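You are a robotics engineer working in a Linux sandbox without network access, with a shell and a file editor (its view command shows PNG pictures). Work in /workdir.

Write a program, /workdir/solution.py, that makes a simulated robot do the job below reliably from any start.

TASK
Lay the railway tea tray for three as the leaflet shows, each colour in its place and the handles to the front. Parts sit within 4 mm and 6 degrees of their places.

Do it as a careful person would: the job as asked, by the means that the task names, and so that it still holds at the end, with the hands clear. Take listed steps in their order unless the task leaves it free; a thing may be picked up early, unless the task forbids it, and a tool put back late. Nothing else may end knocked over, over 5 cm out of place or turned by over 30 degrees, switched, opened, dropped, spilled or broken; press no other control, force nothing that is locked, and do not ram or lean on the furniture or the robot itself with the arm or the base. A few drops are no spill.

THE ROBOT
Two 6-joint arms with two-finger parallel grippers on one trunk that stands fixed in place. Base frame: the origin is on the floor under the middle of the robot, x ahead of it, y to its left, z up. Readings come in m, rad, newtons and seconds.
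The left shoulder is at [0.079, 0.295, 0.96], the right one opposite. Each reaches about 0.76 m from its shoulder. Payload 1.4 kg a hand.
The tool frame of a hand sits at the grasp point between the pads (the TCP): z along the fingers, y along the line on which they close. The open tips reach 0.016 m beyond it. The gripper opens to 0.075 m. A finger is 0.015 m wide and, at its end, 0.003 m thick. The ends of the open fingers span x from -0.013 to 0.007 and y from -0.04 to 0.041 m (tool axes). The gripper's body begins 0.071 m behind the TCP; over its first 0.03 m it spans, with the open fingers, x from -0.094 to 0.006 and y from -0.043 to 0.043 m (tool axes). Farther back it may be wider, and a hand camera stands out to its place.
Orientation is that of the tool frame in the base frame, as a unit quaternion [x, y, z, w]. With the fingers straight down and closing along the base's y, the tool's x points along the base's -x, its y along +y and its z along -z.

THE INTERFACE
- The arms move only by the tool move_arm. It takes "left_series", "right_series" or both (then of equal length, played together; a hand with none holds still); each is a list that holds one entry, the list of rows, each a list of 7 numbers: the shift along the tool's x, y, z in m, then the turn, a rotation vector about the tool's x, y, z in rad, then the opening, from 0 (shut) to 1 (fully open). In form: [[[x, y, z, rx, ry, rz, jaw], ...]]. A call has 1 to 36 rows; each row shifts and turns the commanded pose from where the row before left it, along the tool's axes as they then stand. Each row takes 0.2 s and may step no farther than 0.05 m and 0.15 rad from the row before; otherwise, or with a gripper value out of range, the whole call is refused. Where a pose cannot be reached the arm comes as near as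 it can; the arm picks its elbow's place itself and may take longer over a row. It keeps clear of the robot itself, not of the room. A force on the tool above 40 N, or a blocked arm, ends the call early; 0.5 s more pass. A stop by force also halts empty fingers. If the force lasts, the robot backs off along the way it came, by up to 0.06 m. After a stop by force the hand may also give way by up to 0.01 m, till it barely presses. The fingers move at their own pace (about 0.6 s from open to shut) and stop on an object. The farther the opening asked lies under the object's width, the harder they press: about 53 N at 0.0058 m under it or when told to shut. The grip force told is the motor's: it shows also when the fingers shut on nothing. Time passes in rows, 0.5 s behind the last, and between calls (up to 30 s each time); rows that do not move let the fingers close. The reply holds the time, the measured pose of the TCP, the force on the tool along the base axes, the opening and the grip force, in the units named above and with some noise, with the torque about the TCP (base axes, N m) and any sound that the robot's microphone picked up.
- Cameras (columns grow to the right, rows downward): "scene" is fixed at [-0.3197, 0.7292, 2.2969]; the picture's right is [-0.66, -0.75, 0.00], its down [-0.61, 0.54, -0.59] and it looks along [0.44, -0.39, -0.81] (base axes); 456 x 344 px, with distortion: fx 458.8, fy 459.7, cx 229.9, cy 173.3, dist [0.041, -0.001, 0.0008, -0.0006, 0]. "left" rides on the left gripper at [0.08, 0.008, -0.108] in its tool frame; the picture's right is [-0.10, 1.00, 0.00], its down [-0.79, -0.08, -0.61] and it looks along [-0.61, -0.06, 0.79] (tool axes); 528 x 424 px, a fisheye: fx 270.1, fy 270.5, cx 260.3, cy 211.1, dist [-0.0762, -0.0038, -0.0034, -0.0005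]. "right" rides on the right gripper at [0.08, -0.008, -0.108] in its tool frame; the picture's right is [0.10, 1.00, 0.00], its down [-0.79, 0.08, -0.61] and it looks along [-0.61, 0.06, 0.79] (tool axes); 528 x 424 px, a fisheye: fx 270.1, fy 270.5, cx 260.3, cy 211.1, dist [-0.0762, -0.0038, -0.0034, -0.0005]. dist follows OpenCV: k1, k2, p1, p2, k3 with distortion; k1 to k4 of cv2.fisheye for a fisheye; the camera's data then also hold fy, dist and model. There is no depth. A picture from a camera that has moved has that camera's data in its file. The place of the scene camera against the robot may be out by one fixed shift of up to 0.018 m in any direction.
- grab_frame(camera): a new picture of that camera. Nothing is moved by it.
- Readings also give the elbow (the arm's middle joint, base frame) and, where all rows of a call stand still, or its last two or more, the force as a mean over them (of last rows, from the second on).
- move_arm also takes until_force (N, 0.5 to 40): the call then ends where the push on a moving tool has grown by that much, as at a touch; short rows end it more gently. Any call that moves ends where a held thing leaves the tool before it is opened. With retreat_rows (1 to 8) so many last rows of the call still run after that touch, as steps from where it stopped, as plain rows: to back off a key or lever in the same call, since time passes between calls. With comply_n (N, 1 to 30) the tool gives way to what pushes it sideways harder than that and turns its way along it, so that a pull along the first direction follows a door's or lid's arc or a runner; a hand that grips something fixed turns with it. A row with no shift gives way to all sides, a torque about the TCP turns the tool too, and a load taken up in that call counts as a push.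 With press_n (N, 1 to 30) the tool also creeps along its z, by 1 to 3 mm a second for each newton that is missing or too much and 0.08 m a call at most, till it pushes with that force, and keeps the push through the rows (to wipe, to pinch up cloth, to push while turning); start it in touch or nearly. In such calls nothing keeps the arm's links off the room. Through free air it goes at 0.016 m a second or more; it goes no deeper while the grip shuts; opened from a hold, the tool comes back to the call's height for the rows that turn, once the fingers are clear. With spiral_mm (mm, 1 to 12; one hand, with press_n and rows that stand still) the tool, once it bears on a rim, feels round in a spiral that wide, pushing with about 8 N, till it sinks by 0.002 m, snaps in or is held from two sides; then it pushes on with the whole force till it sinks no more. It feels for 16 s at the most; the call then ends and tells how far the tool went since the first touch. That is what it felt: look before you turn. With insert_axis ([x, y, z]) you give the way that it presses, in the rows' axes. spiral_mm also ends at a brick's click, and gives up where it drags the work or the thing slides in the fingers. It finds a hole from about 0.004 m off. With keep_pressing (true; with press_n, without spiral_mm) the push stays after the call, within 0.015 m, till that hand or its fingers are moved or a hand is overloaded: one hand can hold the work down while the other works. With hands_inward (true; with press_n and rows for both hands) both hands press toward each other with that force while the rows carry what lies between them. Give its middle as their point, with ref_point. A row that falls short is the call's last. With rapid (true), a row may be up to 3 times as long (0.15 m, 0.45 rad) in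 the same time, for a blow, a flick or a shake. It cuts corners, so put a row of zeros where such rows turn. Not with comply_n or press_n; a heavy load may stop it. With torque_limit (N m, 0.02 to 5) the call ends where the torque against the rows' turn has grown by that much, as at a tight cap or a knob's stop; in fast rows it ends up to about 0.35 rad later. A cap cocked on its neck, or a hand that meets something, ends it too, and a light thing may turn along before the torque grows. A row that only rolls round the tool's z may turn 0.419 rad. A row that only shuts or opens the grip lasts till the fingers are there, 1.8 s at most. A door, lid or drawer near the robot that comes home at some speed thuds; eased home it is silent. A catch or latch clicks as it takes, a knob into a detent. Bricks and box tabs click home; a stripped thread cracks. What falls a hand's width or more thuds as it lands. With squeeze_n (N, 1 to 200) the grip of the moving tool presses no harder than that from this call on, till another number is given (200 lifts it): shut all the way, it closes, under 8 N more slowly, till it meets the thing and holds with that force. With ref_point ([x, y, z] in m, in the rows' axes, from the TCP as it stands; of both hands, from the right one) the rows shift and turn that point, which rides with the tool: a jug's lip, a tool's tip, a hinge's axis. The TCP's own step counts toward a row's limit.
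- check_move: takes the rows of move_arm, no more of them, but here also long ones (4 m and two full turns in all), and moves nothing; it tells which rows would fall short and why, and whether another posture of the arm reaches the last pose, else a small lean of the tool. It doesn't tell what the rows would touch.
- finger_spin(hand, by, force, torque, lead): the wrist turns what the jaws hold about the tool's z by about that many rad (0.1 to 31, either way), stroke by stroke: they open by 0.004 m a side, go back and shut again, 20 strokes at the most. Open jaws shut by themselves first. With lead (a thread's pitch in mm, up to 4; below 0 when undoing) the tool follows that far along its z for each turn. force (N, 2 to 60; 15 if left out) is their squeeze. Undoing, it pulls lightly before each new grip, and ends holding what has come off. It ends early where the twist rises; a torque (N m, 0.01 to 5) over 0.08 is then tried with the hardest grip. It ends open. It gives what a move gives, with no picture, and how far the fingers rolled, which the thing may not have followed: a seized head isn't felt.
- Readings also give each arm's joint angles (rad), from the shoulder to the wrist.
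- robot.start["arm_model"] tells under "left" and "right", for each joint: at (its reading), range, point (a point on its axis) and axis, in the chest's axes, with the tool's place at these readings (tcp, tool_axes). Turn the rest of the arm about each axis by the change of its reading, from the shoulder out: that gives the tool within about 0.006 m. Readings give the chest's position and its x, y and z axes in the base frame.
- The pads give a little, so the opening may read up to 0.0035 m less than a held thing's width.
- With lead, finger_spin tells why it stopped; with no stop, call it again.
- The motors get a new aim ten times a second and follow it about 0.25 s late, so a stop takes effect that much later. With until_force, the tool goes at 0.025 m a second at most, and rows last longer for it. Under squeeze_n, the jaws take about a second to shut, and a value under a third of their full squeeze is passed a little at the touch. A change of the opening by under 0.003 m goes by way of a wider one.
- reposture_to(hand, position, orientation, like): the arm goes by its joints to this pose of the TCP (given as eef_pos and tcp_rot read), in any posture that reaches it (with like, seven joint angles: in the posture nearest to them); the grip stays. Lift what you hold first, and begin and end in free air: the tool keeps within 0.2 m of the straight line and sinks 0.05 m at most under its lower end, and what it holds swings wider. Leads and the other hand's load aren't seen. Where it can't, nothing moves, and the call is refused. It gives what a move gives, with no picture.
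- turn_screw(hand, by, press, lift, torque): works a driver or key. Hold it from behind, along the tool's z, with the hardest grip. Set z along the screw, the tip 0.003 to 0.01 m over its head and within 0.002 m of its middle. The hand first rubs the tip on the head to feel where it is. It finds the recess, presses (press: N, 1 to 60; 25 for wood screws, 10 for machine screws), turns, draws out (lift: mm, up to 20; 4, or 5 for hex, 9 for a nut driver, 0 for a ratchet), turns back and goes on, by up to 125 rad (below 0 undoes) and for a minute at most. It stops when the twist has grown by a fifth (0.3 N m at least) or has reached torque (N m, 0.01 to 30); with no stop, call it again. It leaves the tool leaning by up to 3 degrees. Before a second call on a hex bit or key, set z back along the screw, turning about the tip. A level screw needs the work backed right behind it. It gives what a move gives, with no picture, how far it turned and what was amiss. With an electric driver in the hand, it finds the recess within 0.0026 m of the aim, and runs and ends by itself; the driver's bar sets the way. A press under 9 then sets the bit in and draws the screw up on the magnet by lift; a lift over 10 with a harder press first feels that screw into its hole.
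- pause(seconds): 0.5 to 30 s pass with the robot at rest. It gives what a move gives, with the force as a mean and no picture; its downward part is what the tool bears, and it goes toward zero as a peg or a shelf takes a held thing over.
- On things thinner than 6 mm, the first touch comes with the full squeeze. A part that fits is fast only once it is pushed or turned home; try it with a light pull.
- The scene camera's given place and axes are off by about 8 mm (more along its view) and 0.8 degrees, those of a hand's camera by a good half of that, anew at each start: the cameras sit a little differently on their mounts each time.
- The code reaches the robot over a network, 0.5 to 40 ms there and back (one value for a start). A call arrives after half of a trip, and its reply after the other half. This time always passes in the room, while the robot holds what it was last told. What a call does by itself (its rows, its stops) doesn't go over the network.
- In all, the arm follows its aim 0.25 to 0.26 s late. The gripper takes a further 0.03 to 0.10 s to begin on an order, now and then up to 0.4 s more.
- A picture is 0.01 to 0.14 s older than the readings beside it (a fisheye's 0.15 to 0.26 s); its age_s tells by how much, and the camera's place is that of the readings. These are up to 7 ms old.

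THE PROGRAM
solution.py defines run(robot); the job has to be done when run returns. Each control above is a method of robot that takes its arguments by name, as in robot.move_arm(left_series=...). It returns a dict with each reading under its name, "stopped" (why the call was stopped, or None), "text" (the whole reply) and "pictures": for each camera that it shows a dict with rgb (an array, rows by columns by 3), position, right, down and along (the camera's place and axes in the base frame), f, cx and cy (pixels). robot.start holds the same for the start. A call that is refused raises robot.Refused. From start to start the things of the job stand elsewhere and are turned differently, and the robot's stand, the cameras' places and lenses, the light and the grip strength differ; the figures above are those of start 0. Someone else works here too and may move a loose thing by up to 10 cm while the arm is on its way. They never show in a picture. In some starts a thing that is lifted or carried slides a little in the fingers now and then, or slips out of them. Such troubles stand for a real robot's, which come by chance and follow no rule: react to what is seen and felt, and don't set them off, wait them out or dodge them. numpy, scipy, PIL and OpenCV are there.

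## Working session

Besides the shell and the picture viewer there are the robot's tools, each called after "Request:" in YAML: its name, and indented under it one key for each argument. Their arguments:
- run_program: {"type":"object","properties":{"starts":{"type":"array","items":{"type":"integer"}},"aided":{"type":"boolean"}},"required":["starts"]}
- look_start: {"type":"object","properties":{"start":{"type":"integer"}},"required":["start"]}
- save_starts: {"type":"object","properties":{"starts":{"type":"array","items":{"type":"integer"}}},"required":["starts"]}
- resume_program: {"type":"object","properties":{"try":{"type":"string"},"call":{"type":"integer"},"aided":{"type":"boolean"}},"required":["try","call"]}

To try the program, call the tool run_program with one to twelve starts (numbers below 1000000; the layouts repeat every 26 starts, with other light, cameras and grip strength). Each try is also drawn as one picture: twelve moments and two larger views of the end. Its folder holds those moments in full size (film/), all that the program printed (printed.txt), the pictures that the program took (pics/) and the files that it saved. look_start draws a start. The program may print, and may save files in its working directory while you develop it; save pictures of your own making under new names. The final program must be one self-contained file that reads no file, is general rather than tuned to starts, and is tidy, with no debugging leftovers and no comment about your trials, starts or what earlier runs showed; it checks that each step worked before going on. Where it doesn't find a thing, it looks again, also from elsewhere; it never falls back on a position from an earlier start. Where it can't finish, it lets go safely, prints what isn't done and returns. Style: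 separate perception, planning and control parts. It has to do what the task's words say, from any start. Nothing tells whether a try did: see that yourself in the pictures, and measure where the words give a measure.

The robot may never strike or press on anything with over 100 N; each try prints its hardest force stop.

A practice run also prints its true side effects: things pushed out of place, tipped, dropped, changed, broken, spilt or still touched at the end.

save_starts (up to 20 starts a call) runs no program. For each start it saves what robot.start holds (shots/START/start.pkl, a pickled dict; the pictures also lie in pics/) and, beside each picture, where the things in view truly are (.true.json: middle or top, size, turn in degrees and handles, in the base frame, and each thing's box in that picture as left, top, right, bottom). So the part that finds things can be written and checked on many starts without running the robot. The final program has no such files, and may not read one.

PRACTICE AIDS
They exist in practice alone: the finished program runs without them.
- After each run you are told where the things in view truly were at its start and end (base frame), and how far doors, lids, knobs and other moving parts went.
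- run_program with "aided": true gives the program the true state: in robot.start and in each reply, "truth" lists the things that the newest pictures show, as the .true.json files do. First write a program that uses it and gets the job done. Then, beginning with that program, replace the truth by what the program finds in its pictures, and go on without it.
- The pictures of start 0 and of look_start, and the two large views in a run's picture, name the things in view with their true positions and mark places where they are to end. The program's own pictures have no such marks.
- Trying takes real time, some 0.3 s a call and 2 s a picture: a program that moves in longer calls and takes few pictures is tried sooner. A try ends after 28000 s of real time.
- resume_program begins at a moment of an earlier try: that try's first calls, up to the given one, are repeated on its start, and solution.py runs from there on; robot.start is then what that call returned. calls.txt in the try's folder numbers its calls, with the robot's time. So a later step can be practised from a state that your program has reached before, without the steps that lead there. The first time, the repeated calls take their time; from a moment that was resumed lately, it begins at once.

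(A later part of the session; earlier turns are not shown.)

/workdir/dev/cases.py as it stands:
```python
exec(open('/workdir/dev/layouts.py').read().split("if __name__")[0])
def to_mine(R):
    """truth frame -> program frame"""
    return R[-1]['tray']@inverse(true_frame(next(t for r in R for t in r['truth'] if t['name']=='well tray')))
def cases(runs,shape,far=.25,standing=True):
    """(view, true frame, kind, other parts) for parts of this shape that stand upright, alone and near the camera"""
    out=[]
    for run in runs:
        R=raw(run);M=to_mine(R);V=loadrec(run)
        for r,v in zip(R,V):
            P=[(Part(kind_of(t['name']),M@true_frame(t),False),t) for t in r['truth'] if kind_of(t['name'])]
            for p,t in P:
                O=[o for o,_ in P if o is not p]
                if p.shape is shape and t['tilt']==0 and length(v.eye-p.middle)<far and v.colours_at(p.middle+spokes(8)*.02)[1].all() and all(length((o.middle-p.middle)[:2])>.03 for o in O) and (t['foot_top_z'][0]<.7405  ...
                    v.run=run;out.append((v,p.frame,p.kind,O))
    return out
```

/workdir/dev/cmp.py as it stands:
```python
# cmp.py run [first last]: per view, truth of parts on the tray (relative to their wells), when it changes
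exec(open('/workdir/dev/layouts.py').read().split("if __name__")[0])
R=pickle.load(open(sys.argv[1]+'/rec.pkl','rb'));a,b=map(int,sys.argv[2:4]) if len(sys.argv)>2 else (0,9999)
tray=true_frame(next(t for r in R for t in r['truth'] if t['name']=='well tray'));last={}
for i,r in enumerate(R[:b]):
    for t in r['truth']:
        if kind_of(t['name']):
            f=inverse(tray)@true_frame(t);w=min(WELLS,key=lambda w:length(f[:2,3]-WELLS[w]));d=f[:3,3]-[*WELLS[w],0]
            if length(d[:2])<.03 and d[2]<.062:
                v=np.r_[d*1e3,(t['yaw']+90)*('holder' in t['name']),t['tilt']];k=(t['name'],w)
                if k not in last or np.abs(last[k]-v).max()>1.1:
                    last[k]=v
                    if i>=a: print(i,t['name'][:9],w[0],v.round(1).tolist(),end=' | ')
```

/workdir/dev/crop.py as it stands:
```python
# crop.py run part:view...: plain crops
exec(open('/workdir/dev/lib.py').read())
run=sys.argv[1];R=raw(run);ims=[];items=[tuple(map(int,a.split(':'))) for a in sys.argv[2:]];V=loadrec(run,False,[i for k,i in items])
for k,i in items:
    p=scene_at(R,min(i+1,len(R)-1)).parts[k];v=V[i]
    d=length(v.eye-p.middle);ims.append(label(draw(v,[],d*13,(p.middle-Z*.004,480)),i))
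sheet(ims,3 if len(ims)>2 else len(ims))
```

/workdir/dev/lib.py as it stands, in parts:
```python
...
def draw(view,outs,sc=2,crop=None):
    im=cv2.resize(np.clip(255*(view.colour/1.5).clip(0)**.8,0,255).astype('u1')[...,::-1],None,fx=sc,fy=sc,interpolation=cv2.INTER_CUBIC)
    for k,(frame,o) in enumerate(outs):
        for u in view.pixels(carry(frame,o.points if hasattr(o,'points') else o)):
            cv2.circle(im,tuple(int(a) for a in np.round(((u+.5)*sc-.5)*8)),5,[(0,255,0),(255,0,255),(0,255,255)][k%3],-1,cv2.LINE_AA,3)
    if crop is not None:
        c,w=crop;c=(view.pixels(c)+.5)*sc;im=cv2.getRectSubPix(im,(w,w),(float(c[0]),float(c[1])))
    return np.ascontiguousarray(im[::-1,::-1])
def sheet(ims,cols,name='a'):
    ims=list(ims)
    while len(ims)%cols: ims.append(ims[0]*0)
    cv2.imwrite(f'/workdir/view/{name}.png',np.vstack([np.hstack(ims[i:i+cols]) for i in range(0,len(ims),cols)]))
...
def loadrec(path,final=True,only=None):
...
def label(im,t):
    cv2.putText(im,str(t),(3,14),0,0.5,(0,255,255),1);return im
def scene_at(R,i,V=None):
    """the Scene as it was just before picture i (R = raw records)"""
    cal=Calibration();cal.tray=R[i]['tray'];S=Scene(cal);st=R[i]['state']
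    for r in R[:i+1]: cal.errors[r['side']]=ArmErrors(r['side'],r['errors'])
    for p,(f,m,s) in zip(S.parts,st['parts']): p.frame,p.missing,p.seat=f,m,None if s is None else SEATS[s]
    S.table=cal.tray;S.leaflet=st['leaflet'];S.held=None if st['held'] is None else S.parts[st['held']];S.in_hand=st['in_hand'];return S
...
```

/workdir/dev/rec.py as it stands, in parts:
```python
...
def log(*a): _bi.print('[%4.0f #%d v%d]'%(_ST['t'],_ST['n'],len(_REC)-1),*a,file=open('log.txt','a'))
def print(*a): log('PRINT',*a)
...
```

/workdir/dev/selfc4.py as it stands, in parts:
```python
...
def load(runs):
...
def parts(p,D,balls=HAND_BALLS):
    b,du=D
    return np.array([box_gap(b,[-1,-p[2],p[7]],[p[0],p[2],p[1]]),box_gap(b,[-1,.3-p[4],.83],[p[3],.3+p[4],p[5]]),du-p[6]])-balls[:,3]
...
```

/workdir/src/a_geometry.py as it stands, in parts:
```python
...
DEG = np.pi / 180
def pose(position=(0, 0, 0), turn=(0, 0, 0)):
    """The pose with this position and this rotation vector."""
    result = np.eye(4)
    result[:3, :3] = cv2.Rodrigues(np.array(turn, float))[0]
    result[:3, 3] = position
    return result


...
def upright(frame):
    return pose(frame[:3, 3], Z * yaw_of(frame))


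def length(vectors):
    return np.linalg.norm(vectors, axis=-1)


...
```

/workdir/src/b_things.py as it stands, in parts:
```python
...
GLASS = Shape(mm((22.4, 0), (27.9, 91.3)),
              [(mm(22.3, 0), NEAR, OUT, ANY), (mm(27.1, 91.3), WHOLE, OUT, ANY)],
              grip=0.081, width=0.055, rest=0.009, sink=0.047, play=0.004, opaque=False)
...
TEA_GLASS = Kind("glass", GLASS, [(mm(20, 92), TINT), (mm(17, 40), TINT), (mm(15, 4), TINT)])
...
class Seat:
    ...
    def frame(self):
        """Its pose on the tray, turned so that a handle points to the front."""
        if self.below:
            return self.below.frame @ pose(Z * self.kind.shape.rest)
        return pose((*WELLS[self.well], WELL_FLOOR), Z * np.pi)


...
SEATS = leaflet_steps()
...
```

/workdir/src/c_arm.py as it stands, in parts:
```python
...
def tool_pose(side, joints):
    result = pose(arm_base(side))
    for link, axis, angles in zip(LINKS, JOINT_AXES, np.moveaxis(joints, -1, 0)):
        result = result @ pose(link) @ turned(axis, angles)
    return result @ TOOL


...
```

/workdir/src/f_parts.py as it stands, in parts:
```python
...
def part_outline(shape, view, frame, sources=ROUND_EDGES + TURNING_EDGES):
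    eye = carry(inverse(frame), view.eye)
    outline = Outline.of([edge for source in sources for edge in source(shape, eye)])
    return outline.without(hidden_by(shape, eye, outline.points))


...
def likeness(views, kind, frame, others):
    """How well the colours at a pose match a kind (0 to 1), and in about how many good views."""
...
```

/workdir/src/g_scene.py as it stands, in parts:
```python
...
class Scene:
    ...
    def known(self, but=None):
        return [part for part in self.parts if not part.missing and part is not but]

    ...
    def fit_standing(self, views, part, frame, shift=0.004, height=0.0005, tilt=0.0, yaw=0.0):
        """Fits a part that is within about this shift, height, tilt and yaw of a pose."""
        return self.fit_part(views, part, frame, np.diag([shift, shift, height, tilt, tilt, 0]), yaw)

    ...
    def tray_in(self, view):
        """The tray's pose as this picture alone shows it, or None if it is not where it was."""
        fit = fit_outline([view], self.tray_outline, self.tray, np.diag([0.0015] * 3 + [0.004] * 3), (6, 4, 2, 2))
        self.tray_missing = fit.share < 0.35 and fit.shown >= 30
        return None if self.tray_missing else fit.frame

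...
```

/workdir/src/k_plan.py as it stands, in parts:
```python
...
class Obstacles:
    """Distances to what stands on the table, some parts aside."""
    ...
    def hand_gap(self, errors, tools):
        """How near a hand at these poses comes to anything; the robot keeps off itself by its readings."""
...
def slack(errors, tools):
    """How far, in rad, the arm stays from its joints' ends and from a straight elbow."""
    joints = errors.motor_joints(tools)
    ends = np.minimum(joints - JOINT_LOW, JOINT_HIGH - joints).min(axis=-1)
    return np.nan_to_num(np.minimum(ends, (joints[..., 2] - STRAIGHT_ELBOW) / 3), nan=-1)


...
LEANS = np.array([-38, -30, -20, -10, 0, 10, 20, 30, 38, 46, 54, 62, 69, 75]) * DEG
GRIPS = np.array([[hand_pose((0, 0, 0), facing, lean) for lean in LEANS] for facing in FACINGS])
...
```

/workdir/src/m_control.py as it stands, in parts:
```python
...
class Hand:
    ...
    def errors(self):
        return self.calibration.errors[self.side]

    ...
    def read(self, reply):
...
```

View /workdir/runs/016_start4/film.png

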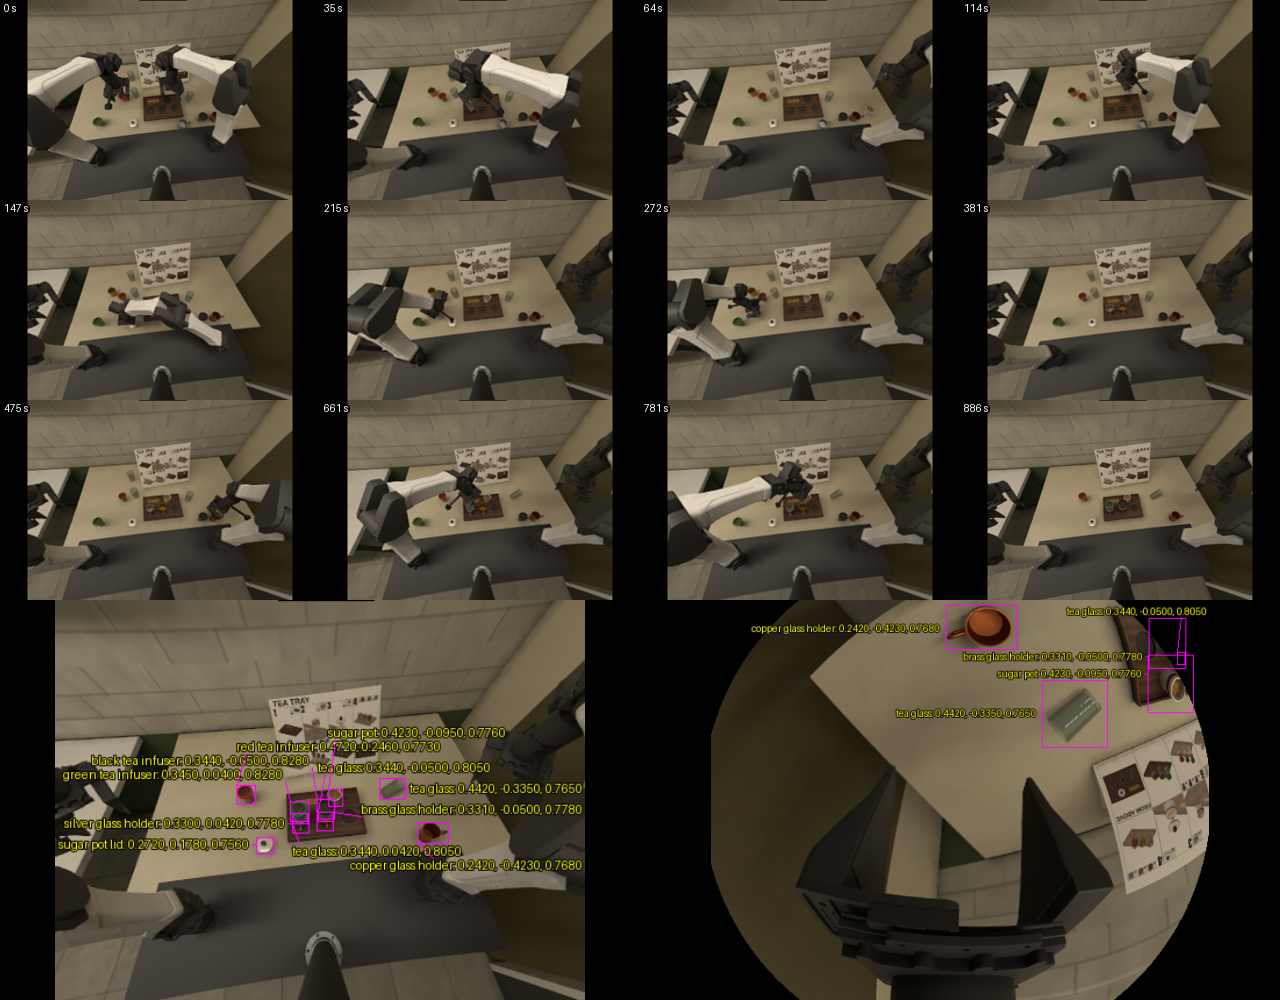

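```bash
cd /workdir && L=runs/016_start4/log.txt; sed -n '1,200p' $L | grep -v "REPLY" | cut -c1-170 | awk 'NR>11 && NR<48'; echo ...; awk '/#244 /,/#346 /' $L | grep -v REPLY | cut -c1-150
```

```text
[ 124 #75 v31] mid [-0.2 -0.4  0.8] down [ 0.1 -0.6  1.2] [2.5 2.4 1. ] seen [ 0.6 -0.4  1.3] high 1.4
[ 127 #78 v32] review sugar pot (back well) [1.2 0.6] z 0.9 [-0.2 -0.2 -0. ] share 0.84/173 True
[ 129 #79 v32] ===== lid (back well) right lean 20 cost 0.7 True [274.1 174. ] [431.7 -94.3]
[ 133 #81 v33] aim [-0.5  0.3 -0. ] share 0.99 turn -0.0
[ 137 #84 v34] aim [ 0.7 -0.4  1.1] share 0.90 turn 0.0
[ 140 #87 v35] aim [-0.7  0.5 -0.2] share 0.83 turn 0.0
[ 147 #92 v35] opening 16.9 [-1.6 -3.4 -2.9] [-2.7 -3.7 -0.8]
[ 147 #93 v36] held [-0.   0.  30.8] change [-0.   4.1 -0.4] axis [ 0.3 -1.8] share 0.56
[ 150 #94 v36] PRINT Setback: the right arm stopped: stopped in row 9 (right hand): the held thing left the tool; the commanded pose is now the measured one.
[ 158 #100 v37] review lid (back well) [-0.3  0.1] z -2.7 [ 1.1 -2.4 -0. ] share 0.52/98 True
[ 158 #100 v37] ===== silver holder (left well) left lean 38 cost 7.9 False [ 222.5 -171.9] [358.8 216.2]
[ 171 #103 v38] aim [-0.6 -0.6  1.1] share 0.57 turn 0.7
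[ 177 #106 v39] aim [ 2.6  0.1 -1.7] share 0.74 turn -0.3
[ 180 #109 v40] aim [-1.8 -0.2 -0.1] share 0.72 turn -0.2
[ 182 #111 v40] PRINT Setback: the left arm stopped: out of reach.
[ 183 #112 v40] ===== silver holder (left well) left lean 46 cost 9.6 False [ 222.8 -172.6] [358.8 291.2]
[ 188 #115 v41] aim [-0.6  0.1  1.3] share 0.61 turn 0.3
[ 194 #118 v42] aim [ 1.3  0.1 -1.4] share 0.74 turn -0.4
[ 197 #121 v43] aim [-0.1  0.1 -0.2] share 0.78 turn 0.2
[ 201 #123 v43] opening 57.3 [-0.2  0.4  0.3] [-0.4  0.7 -1.1]
[ 201 #124 v44] held [29.9  0.  29.2] change [ 0.  -0.1  1.5] axis [0.2 0.5] share 0.81
[ 203 #126 v45] held [30.   0.2 28.9] change [0.3 0.2 0.1] axis [ 0.5 -0.3] share 0.92
[ 211 #128 v46] held [30.2  0.2 29. ] change [ 0.  -0.  -0.2] axis [1.2 0.6] share 0.83
[ 214 #130 v47] held [30.3  0.2 29. ] change [-0.1 -0.1 -0. ] axis [0.1 0.9] share 0.89
[ 222 #135 v47] ===== silver holder (left well) left lean 20 cost 2.5 True [358.9 290.5] [352.6  43.2]
[ 225 #137 v48] aim [-0.2  0.8  0.6] share 0.63 turn -0.2
[ 231 #140 v49] aim [1.  1.6 0.5] share 0.76 turn 0.0
[ 234 #143 v50] aim [ 0.2 -0.1 -0.6] share 0.76 turn -0.1
[ 241 #148 v50] opening 56.9 [ 1.7 -0.1  2.3] [3.8 0.  3.4]
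[ 241 #149 v51] held [17.6 -0.5 42.9] change [-0.8  0.7 -1. ] axis [-0.5  0.3] share 0.67
[ 243 #150 v51] PRINT Setback: the left arm stopped: stopped in row 8 (left hand): the held thing left the tool; the commanded pose is now the measured one.
[ 251 #156 v52] review silver holder (left well) [-5.1  4.8] z -2.2 [ 0.7  0.5 50. ] share 0.16/255 True
[ 251 #156 v52] missing silver holder
[ 255 #158 v53] ===== silver holder (left well) left lean 20 cost 3.2 True [356.3 290.5] [352.6  43.2]
[ 258 #160 v54] aim [1.4 0.2 1.2] share 0.68 turn -1.0
[ 265 #163 v55] aim [ 1.4  1.3 -0.2] share 0.71 turn 0.2
...
[ 389 #244 v80] aim [0.2 0.4 0.9] share 0.51 turn -0.5
[ 389 #244 v80] PRINT Setback: the copper holder is no longer where it was.
[ 394 #247 v81] review copper holder (right well) [-5.7 -2.5] z -1.6 [  1.1   0.8 109.8] share 0.19/252 True
[ 394 #247 v81] missing copper holder
[ 398 #249 v82] ===== copper holder (right well) right lean 10 cost 3.8 True [ 249.4 -410.3] [ 352.5 -140.8]
[ 401 #251 v83] aim [ 0.6 -0.3 -1. ] share 0.64 turn 0.1
[ 406 #254 v84] aim [0.1 0.1 1. ] share 0.50 turn -0.5
[ 406 #254 v84] PRINT Setback: the copper holder is no longer where it was.
[ 412 #257 v85] review copper holder (right well) [-5.4 -1.8] z -1.6 [ -0.5   1.2 -56.8] share 0.13/256 True
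[ 412 #257 v85] missing copper holder
[ 416 #259 v86] ===== copper holder (right well) right lean 10 cost 3.8 True [ 249.5 -410.3] [ 352.5 -140.8]
[ 418 #261 v87] aim [ 0.8  0.2 -1.3] share 0.64 turn -0.1
[ 423 #264 v88] aim [-0.1 -0.2  1.4] share 0.51 turn -0.4
[ 423 #264 v88] PRINT Setback: the copper holder is no longer where it was.
[ 429 #267 v89] review copper holder (right well) [-4.7 -0.8] z -2.0 [  1.5   0.7 104.6] share 0.11/256 True
[ 429 #267 v89] missing copper holder
[ 433 #269 v90] ===== copper holder (right well) right lean 10 cost 3.8 True [ 249.4 -410.3] [ 352.5 -140.8]
[ 435 #271 v91] aim [ 1.  -0.1 -1.2] share 0.60 turn 0.2
[ 441 #274 v92] aim [-0.4 -0.3  1.2] share 0.51 turn -0.6
[ 441 #274 v92] PRINT Setback: the copper holder is no longer where it was.
[ 446 #277 v93] review copper holder (right well) [-6.  -3.2] z -1.5 [  0.8   1.  112.9] share 0.19/255 True
[ 446 #277 v93] missing copper holder
[ 450 #279 v94] ===== copper holder (right well) right lean 10 cost 3.8 True [ 249.6 -410.4] [ 352.5 -140.8]
[ 452 #281 v95] aim [ 0.7  0.1 -1.1] share 0.64 turn 0.0
[ 458 #284 v96] aim [-0.2 -0.1  1.1] share 0.53 turn -0.3
[ 458 #284 v96] PRINT Setback: the copper holder is no longer where it was.
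[ 463 #287 v97] review copper holder (right well) [-6.  -2.9] z -1.9 [  0.9   1.  111.4] share 0.18/256 True
[ 463 #287 v97] missing copper holder
[ 467 #289 v98] ===== copper holder (right well) right lean 10 cost 3.8 True [ 249.7 -410. ] [ 352.5 -140.8]
[ 469 #291 v99] aim [ 0.9 -0.3 -0.9] share 0.63 turn 0.0
[ 474 #294 v100] aim [-0.4  0.1  1.2] share 0.52 turn -0.5
[ 478 #297 v101] aim [ 0.1 -0.2  0.3] share 0.55 turn 0.2
[ 481 #299 v101] opening 56.7 [ 0.1 -0.1  0.8] [-0.   0.1 -0.4]
[ 481 #300 v102] held [ 7.8 -0.  42.2] change [-0.2 -0.2  0.8] axis [-0.  -0.2] share 0.56
[ 483 #301 v102] PRINT Setback: the right arm stopped: stopped in row 8 (right hand): the held thing left the tool; the commanded pose is now the meas
[ 492 #307 v103] review copper holder (right well) [-6.1 -3. ] z -1.1 [ -0.9   0.9 -58.3] share 0.16/256 True
[ 492 #307 v103] missing copper holder
[ 497 #309 v104] ===== copper holder (right well) right lean 10 cost 4.2 True [ 252.3 -408.4] [ 352.5 -140.8]
[ 502 #311 v105] aim [ 0.8 -1.4 -1.5] share 0.62 turn 5.5
[ 508 #314 v106] aim [ 0.6  2.  -2.2] share 0.42 turn -0.5
[ 508 #314 v106] PRINT Setback: the copper holder is no longer where it was.
[ 514 #317 v107] review copper holder (right well) [-6.1 -3. ] z -1.3 [  1.4   1.1 113.3] share 0.17/255 True
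[ 514 #317 v107] missing copper holder
[ 518 #319 v108] ===== copper holder (right well) right lean 10 cost 4.3 True [ 252.6 -408.9] [ 352.5 -140.8]
[ 520 #321 v109] aim [ 0.8 -0.6 -0.9] share 0.63 turn 0.0
[ 526 #324 v110] aim [-0.4  0.4  1.4] share 0.44 turn -0.7
[ 526 #324 v110] PRINT Setback: the copper holder is no longer where it was.
[ 528 #325 v110] missing copper holder
[ 532 #327 v111] ===== glass (left well) right lean 20 cost 0.3 True [ 423.9 -263.6] [352.6  43.2]
[ 535 #329 v112] aim [-0.6 -0.3  1.3] share 0.64 turn 0.0
[ 538 #332 v113] aim [-0.9  0.   0.9] share 0.64 turn 0.0
[ 541 #335 v114] aim [ 0.4  0.1 -1.1] share 0.59 turn 0.0
[ 545 #338 v114] opening 54.4 [ 0.2 -0.9 -0.1] [-0.2 -1.  -1. ]
[ 545 #339 v115] held [27.   0.6 76.1] change [0.2 0.6 0.1] axis [ 0.9 -0. ] share 0.81
[ 548 #340 v115] PRINT Setback: the right arm stopped: stopped in row 10 (right hand): the held thing left the tool; the commanded pose is now the mea
[ 557 #346 v116] review glass (left well) [-2.8 -6.1] z -1.4 [-1.8  1.   0. ] share 0.18/122 True
```

```bash
cd /workdir && python - <<'E'
import sys
exec(open('/workdir/dev/cases.py').read())
run='runs/016_start10';R=raw(run);S=scene_at(R,102);p=[p for p in S.parts if p.kind is TEA_GLASS and p.frame[0,3]>.75][0]
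E=S.calibration.errors['left'];print(p.frame[:3,3],E.values[12:]*1e3)
for pinch in (0,.004,.008,.012,.016,.02):
    T=upright(p.frame)@pose(Z*GLASS.grip)@GRIPS@pose(-Z*pinch);s=slack(E,T);i=np.unravel_index(s.argmax(),s.shape);print(pinch,s.max(),LEANS[i[1]]/DEG,Obstacles(S,[p]).hand_gap(E,T[i]))
run='runs/016_start4';R=raw(run);M=pickle.load(open(run+'/mov.pkl','rb'))
for m in M:
    if 85<=m['n']<=92 or 141<=m['n']<=148:
        s=m['side'];c=m['cs'][-1] if len(m['cs']) else m['c0'];print(m['n'],len(m['cs']),'cmd',tool_pose(s,c)[:3,3]*1e3,'got',tool_pose(s,m['q1'])[:3,3]*1e3,'dc',(c-m['c0'])*1e3,'dq',(m['q1']-m['q0'])*1e3)
V=loadrec(run,False,[84,106,117,118]);ims=[]
for i in (84,106):
    p=scene_at(R,i).parts[4];ims.append(draw(V[i],[(p.frame,part_outline(p.shape,V[i],p.frame))] if i==84 else [],1))
ims+=[draw(V[i],[],1) for i in (117,118)];sheet(ims,2)
E
```

```text
[0.83 0.33 0.74] [ -6.74   3.25  -2.53  -0.74 -18.98   4.08]
0 -1.0 -38.0 0.005969996547437642
0.004 -1.0 -38.0 0.00562484718909094
0.008 -1.0 -38.0 0.005279697830744209
0.012 -1.0 -38.0 0.004934548472397507
0.016 -1.0 -38.0 0.0045893991140508045
0.02 0.06213575640637189 75.0 0.017600102798186038
85 1 cmd [257.28 182.17 810.29] got [256.6 185.7 819.4] dc [ -9.87  11.02   6.84 -16.33   0.25  -7.26] dq [ -4.45  17.3    0.6  -15.34   2.06  -2.79]
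86 4 cmd [258.4  181.14 781.54] got [258.9 184.9 792.2] dc [ -1.48  39.26  45.74 -85.79  -4.99   4.28] dq [ -3.55  32.65  52.2  -89.6   -3.53   0.44]
88 3 cmd [251.78 183.39 776.01] got [255.5 185.1 786.6] dc [ 12.64   9.77   4.32 -11.94   1.39   4.03] dq [ 5.74  9.06  5.19 -8.99  0.93  1.23]
89 1 cmd [250.99 186.13 777.33] got [254.9 184.3 781.7] dc [ 2.25  0.92 -5.9  -1.95  3.71 -0.44] dq [-0.5  10.92 -1.71 -1.53  3.48 -1.83]
90 1 cmd [253.75 196.73 799.65] got [257.2 191.4 789. ] dc [  1.67 -34.81 -16.04   1.21   3.4   -0.08] dq [  0.19  -3.62 -18.21  -3.96   2.48   2.5 ]
91 1 cmd [248.5  186.15 792.84] got [252.5 183.4 783.8] dc [ 1.17 -1.8  22.41 20.62  1.69 -0.47] dq [ 2.02 -7.28 30.39  2.47  1.47 -1.  ]
92 0 cmd [248.5  186.15 792.84] got [251.4 183.  785.9] dc [0. 0. 0. 0. 0. 0.] dq [ 1.27 -3.05 -3.78 10.65  1.28 -0.21]
141 1 cmd [349.34 288.14 819.13] got [351.4 288.  821.9] dc [  9.08  12.48   3.34 -12.72  -1.6    8.8 ] dq [  4.64  11.33   1.87 -10.31   1.23   2.34]
142 5 cmd [348.88 288.17 784.89] got [350.4 289.3 788.2] dc [  -1.14   87.58   48.36 -135.53    2.27   -1.57] dq [   4.68   85.14   48.74 -128.99   -0.72    6.72]
144 3 cmd [349.73 285.32 779.87] got [352.8 287.8 782.3] dc [ -8.14  16.23   2.56 -19.81  -3.14   1.66] dq [ -4.44  18.55   3.08 -28.44  -1.61   0.49]
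145 1 cmd [348.05 283.22 782.85] got [351.9 285.5 782.2] dc [ -6.35 -11.43   1.74  11.58  -1.32  -1.47] dq [-8.26  0.18  0.4   2.33  0.8  -0.42]
146 1 cmd [348.4  286.17 786.27] got [348.7 287.  782.5] dc [  8.01 -12.93   0.5    7.17   3.87  -1.61] dq [ 5.44 -2.    2.39 10.76 -0.13  0.12]
147 1 cmd [360.56 289.37 790.07] got [353.3 287.9 785.2] dc [  7.31  -3.17 -18.08 -16.54   4.51  -0.92] dq [  3.73 -10.25  -0.2  -11.48  -1.4   -3.56]
148 0 cmd [360.56 289.37 790.07] got [355.4 288.1 786. ] dc [0. 0. 0. 0. 0. 0.] dq [ 0.33 -3.61  0.67 -7.12  0.28  0.18]
```

View /workdir/view/a.png

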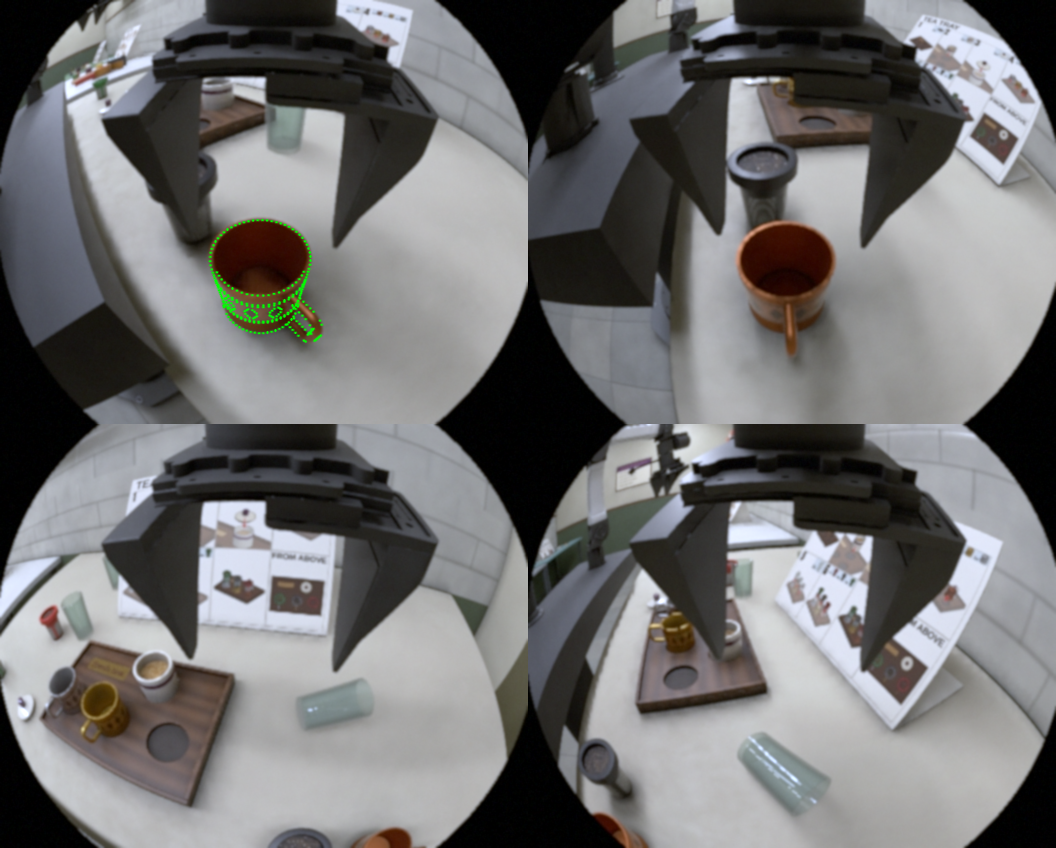

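```bash
cd /workdir && cat > dev/stats.py <<'E'
import sys,re,glob,numpy as np
np.set_printoptions(precision=1,suppress=True,linewidth=200)
num=lambda s:[float(x) for x in re.findall(r'-?\d+\.\d*',s)]
G=[];S=[];rev={};cur=None
for run in sys.argv[1:]:
    n=0;L=open(run+'/log.txt').read().split('\n');prev=''
    for l in L:
        b=l.split('] ',1)[-1]
        if b.startswith('====='): cur=b[6:50];n=0
        if b.startswith('opening'): G.append(num(b)[1:])
        if b.startswith('tray'): S.append(num(b));last=b
        if b.startswith('mid'):
            n+=1
            if num(b)[-1]>=3: print(run[5:],l[:16],cur,n,last[last.index('settled'):],b)
        if b.startswith('review'):
            k=(b.split(' (')[0].split()[-1],'now' if prev.startswith('mid') else 'later');rev.setdefault(k,[]).append(num(b))
        prev=b
G=np.array(G);S=np.array(S)
print('grip miss sd',G.std(0),'max',np.abs(G).max(0));print(len(S),'tray/hover/settled sd',S.std(0),'mean',S.mean(0),'max',np.abs(S).max(0))
for k,v in sorted(rev.items()):
    v=np.array(v);g=v[v[:,-1]>.3];print(k,len(v),'maxabs',np.abs(g[:,:-1]).max(0),'share',np.sort(v[:,-1]*100).astype(int)[:14])
E
python dev/stats.py runs/016_*
```

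```text
016_start10 [ 124 #75 v31] m sugar pot (back well) right lean 46 cost 4.6 1 settled [-0.4 -0.1 -1.9] mid [-0.9 -0.7  6.9] down [-0.3 -0.4  8. ] [2.3 1.3 0.3] seen [-0.4 -0.5  8. ] high 8.2
016_start10 [ 498 #332 v110] green infuser (left well) left lean 30 cost  1 settled [ 0.7 -0.5  1.3] mid [-1.6  0.7  0.1] down [ 2.2 -0.4  4.4] [0.8 0.2 0.4] seen [ 1.9 -0.1  4.4] high 4.5
016_start10 [ 545 #365 v119] black infuser (middle well) right lean 38 co 1 settled [ 0.2  0.  -0.3] mid [-0.4  0.3  0.3] down [3.2 2.6 5.2] [1.  0.3 3.2] seen [3.  2.4 5.1] high 5.3
016_start10 [ 556 #372 v121] black infuser (middle well) right lean 38 co 2 settled [ 0.1 -0.5 -0.6] mid [0.3 1.3 2.3] down [4.  3.2 6.6] [1.8 0.4 3.3] seen [3.8 2.9 6.7] high 6.9
016_start10 [ 571 #383 v123] black infuser (middle well) right lean 38 co 3 settled [ 0.7 -0.1  0.8] mid [ 1.4 -0.5  1.7] down [4.  2.7 6.8] [1.6 0.8 2.4] seen [3.8 2.4 6.8] high 7.0
016_start20 [ 354 #218 v76]  brass holder (middle well) left lean 38 cost 1 settled [ 0.5  0.6 -1.6] mid [ 0.4 -0.7  6.8] down [ 0.5 -1.5  7.6] [ 2.2 -1.1  1.8] seen [ 0.4 -1.2  7.8] high 8.0
016_start20 [ 618 #391 v132] black infuser (middle well) right lean 46 co 1 settled [ 0.7 -1.4 -1. ] mid [-0.4  0.8  1.1] down [1.7 2.1 3.5] [ 0.3 -0.7  0.8] seen [1.2 2.1 3.5] high 3.7
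016_start4 [ 869 #535 v189] black infuser (middle well) right lean 10 co 1 settled [-0.4  0.  -1.5] mid [-0.3  0.1 -0.6] down [-0.1  0.3  2. ] [ 0.  -0.8  0.4] seen [-2.  -2.3  3.7] high 4.2
grip miss sd [1.1 0.7 1.3 1.3 0.8 1.7] max [5.8 3.4 4.6 3.8 3.7 4.8]
43 tray/hover/settled sd [0.8 0.7 0.7 0.8 0.9 1.5 0.5 0.5 1. ] mean [-0.5 -0.   0.4 -0.   0.3 -0.1 -0.  -0.1 -0.3] max [2.3 2.2 2.4 2.  3.4 3.1 1.4 1.4 1.9]
('glass', 'later') 12 maxabs [2.1 3.9 1.6 1.5 1.4 0. ] share [18 33 76 78 81 85 86 87 90 90 91 94]
('glass', 'now') 10 maxabs [1.1 3.3 1.7 0.8 1.1 0. ] share [65 70 71 71 75 77 79 80 81 85]
('holder', 'later') 20 maxabs [1.9 2.5 2.  1.2 0.5 3.5] share [ 8 11 13 16 16 17 18 19 19 24 25 25 26 26]
('holder', 'now') 11 maxabs [1.4 1.3 1.3 0.5 0.4 0.8] share [55 59 60 62 66 69 69 72 73 78 79]
('infuser', 'later') 10 maxabs [1.8 3.1 0.5 0.8 0.7 0. ] share [64 65 71 75 75 80 80 80 82 84]
('infuser', 'now') 10 maxabs [2.3 3.2 1.3 0.3 0.6 0. ] share [60 62 66 69 75 76 79 81 84 85]
('lid', 'later') 5 maxabs [2.3 1.7 2.7 2.4 2.4 0. ] share [51 52 83 89 90]
('lid', 'now') 3 maxabs [2.7 1.7 0.6 0.9 0.6 0. ] share [80 82 82]
('pot', 'later') 5 maxabs [1.4 1.2 2.2 0.5 0.4 0. ] share [ 7 54 59 62 71]
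('pot', 'now') 4 maxabs [1.4 1.3 0.9 0.2 0.2 0. ] share [79 80 82 84]
```

```bash
cd /workdir && awk '/===== green/,/#395 /' runs/016_start10/log.txt | grep -v "aim\|tray" | cut -c1-150; python dev/crop.py runs/016_start10 9:119 9:121 9:123;  python dev/cmp.py runs/016_start10 116 128
```

```text
[ 468 #310 v102] ===== green infuser (left well) left lean 30 cost 1.1 True [472.5 483.3] [548.5 144.8]
[ 482 #320 v105] opening 56.5 [ 0.1  0.5 -0.9] [-0.1  0.2 -2.1]
[ 482 #321 v106] held [29.3  0.1 59.3] change [0.4 0.2 1.1] axis [0.1 0.2] share 0.83
[ 485 #323 v107] held [29.2  0.2 59.3] change [0.  0.2 0. ] axis [0.4 0.1] share 0.82
[ 488 #325 v108] held [29.5  0.2 59.1] change [-0.3  0.2  0.1] axis [0.2 0.1] share 0.78
[ 490 #327 v109] held [29.4  0.1 59. ] change [-0.1 -0.1  0.1] axis [0.2 0.2] share 0.81
[ 498 #332 v110] held [29.7  0.2 58.8] change [-0.2  0.3  0. ] axis [-0.2 -0. ] share 0.67
[ 498 #332 v110] mid [-1.6  0.7  0.1] down [ 2.2 -0.4  4.4] [0.8 0.2 0.4] seen [ 1.9 -0.1  4.4] high 4.5
[ 502 #335 v111] review green infuser (left well) [-2.3 -1.7] z -0.0 [-0.1 -0.4  0. ] share 0.84/167 True
[ 503 #336 v111] ===== black infuser (middle well) right lean 38 cost 2.5 True [ 584.2 -183.5] [548.6  52.8]
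[ 524 #348 v114] opening 56.9 [0.8 0.5 0.4] [ 0.1  0.7 -2.1]
[ 524 #349 v115] held [35.2 -0.1 53.7] change [1.  0.1 3.7] axis [ 0.2 -0. ] share 0.78
[ 527 #351 v116] held [35.1 -0.1 53.7] change [0.1 0.  0. ] axis [0.6 0. ] share 0.78
[ 530 #353 v117] held [35.3  0.  53.5] change [-0.3 -0.1  0. ] axis [0.3 0.4] share 0.64
[ 532 #355 v118] held [35.2  0.1 53.6] change [-0.   0.2  0. ] axis [1.3 0.8] share 0.66
[ 545 #365 v119] held [35.5  0.1 53.4] change [-0.2 -0.3 -0. ] axis [-0.5 -0.1] share 0.57
[ 545 #365 v119] mid [-0.4  0.3  0.3] down [3.2 2.6 5.2] [1.  0.3 3.2] seen [3.  2.4 5.1] high 5.3
[ 547 #367 v120] held [35.3  0.1 53.6] change [ 0.2  0.3 -0. ] axis [0.3 0.4] share 0.61
[ 556 #372 v121] held [35.5  0.1 53.4] change [-0.2 -0.3  0. ] axis [-0.6  0. ] share 0.57
[ 556 #372 v121] mid [0.3 1.3 2.3] down [4.  3.2 6.6] [1.8 0.4 3.3] seen [3.8 2.9 6.7] high 6.9
[ 559 #374 v122] held [35.3  0.  53.6] change [ 0.3  0.1 -0.1] axis [-0.1  0.3] share 0.62
[ 571 #383 v123] held [35.5  0.  53.4] change [-0.2 -0.2  0. ] axis [-0.5 -0.4] share 0.55
[ 571 #383 v123] mid [ 1.4 -0.5  1.7] down [4.  2.7 6.8] [1.6 0.8 2.4] seen [3.8 2.4 6.8] high 7.0
[ 574 #385 v124] held [35.3  0.2 53.5] change [0.1 0.3 0. ] axis [0.2 0. ] share 0.62
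[ 583 #390 v125] held [35.4  0.  53.5] change [ 0.1 -0.1 -0.1] axis [0.2 0.3] share 0.54
[ 583 #390 v125] mid [ 1.4 -0.3  1.3] down [-0.5  0.7  2.5] [0.2 0.  1.7] seen [-0.4  0.5  2.4] high 2.6
[ 586 #393 v126] review black infuser (middle well) [-0.4  0.1] z -0.4 [ 0.2 -0.3  0. ] share 0.66/175 True
[ 589 #396 v127] review silver holder (left well) [ 0.4 -1. ] z 0.6 [-0.2 -0.2 -0.5] share 0.41/256 True
[ 589 #396 v127] review glass (left well) [-1.1 -3.4] z -0.6 [-1.   0.3  0. ] share 0.76/56 True
[ 589 #396 v127] review green infuser (left well) [-1.  -3.1] z -0.3 [ 0.   0.2 -0. ] share 0.75/179 True
[ 592 #398 v128] review brass holder (middle well) [4.  2.7] z 2.3 [ 0.9 -1.1  5.4] share 0.26/257 True
[ 592 #398 v128] review glass (middle well) [-0.8 -0.9] z 0.5 [0.1 0.5 0. ] share 0.86/58 True
[ 592 #398 v128] review black infuser (middle well) [-0.4  0.7] z 0.1 [ 0.  -0.6 -0. ] share 0.71/173 True
[ 594 #400 v129] review copper holder (right well) [ 1.4 -0.1] z 2.0 [-0.1  0.3 -0. ] share 0.44/273 True
[ 597 #402 v130] review sugar pot (back well) [1.4 1.2] z 0.5 [-0.3  0.3 -0. ] share 0.71/98 True
[ 597 #402 v130] review lid (back well) [1.2 1.7] z -0.1 [-0.4 -0.  -0. ] share 0.90/91 True
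[ 603 #403 v130] PRINT Not in place: glass (right well), red infuser (right well).
[ 603 #403 v130] END cpu 42
119 tea glass m [2.0, 1.0, 19.0, -0.0, 1.0] | 119 black tea m [4.0, 3.0, 61.0, 0.0, 1.0] | 121 brass gla m [1.5, 0.0, 10.0, 0.0, 2.0] | 121 black tea m [4.0, 5.0, 61.0, 0.0, 1.0] | 122 brass gla m [0.5, 0.0, 10.0, 0.0, 0.0] | 122 tea glass m [-1.0, 0.0, 19.0, -0.0, 0.0] | 123 tea glass m [2.0, 1.0, 19.0, -0.0, 1.0] | 125 black tea m [0.0, 2.0, 58.0, 0.0, 0.0] | 126 black tea m [0.0, 2.0, 55.0, 0.0, 0.0] | 
```

View /workdir/view/a.png

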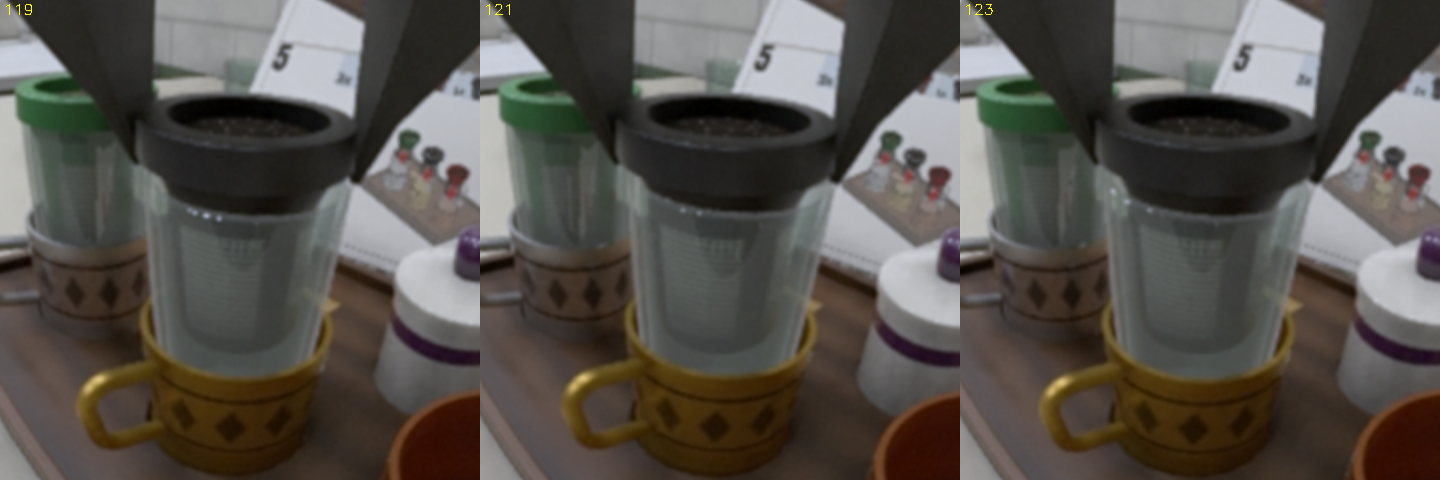

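```bash
cd /workdir && python - <<'E'
import sys
exec(open('/workdir/dev/cases.py').read())
ims=[]
for run,items in (('runs/016_start10',((127,2),(128,3),(129,4))),('runs/016_start20',((150,2),))):
  R=raw(run);V=loadrec(run,False,[i for i,k in items])
  for i,k in items:
    S=scene_at(R,i);p=S.parts[k];v=V[i];goal=S.tray_in(v)@SEATS[k].frame
    for a in ((.002,.002,.025),(.001,.0005,.0)):
        f=S.fit_standing([v],p,goal,*a,np.pi);print(i,(f.frame-goal)[:3,3]*1e3,f.share,likeness([v],p.kind,goal,S.known(but=p)))
    ims.append(label(draw(v,[(f.frame,part_outline(p.shape,v,f.frame))] if i!=129 else [],length(v.eye-p.middle)*12,(p.middle,400)),i))
sheet(ims,4)
E
```

```text
127 [-0.09 -1.23  0.58] 0.40622072971258993 (np.float64(0.5), np.float64(0.0))
127 [ 0.5  -1.    0.06] 0.3888544013937996 (np.float64(0.5), np.float64(0.0))
128 [2.18 1.35 2.29] 0.25901622310727573 (np.float64(0.5), np.float64(0.0))
128 [ 0.9  -0.68  0.17] 0.33086143552788555 (np.float64(0.5), np.float64(0.0))
129 [ 0.29 -0.63  1.96] 0.4361235742207686 (np.float64(0.7146336716071251), np.float64(1.6229269251052139))
129 [ 0.96 -0.23  0.37] 0.44006082013300135 (np.float64(0.7146336716071251), np.float64(1.6229269251052139))
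150 [-0.09 -0.34  1.67] 0.34418996034189936 (np.float64(0.5), np.float64(0.0))
150 [0.75 0.39 0.35] 0.334300729648231 (np.float64(0.5), np.float64(0.0))
```

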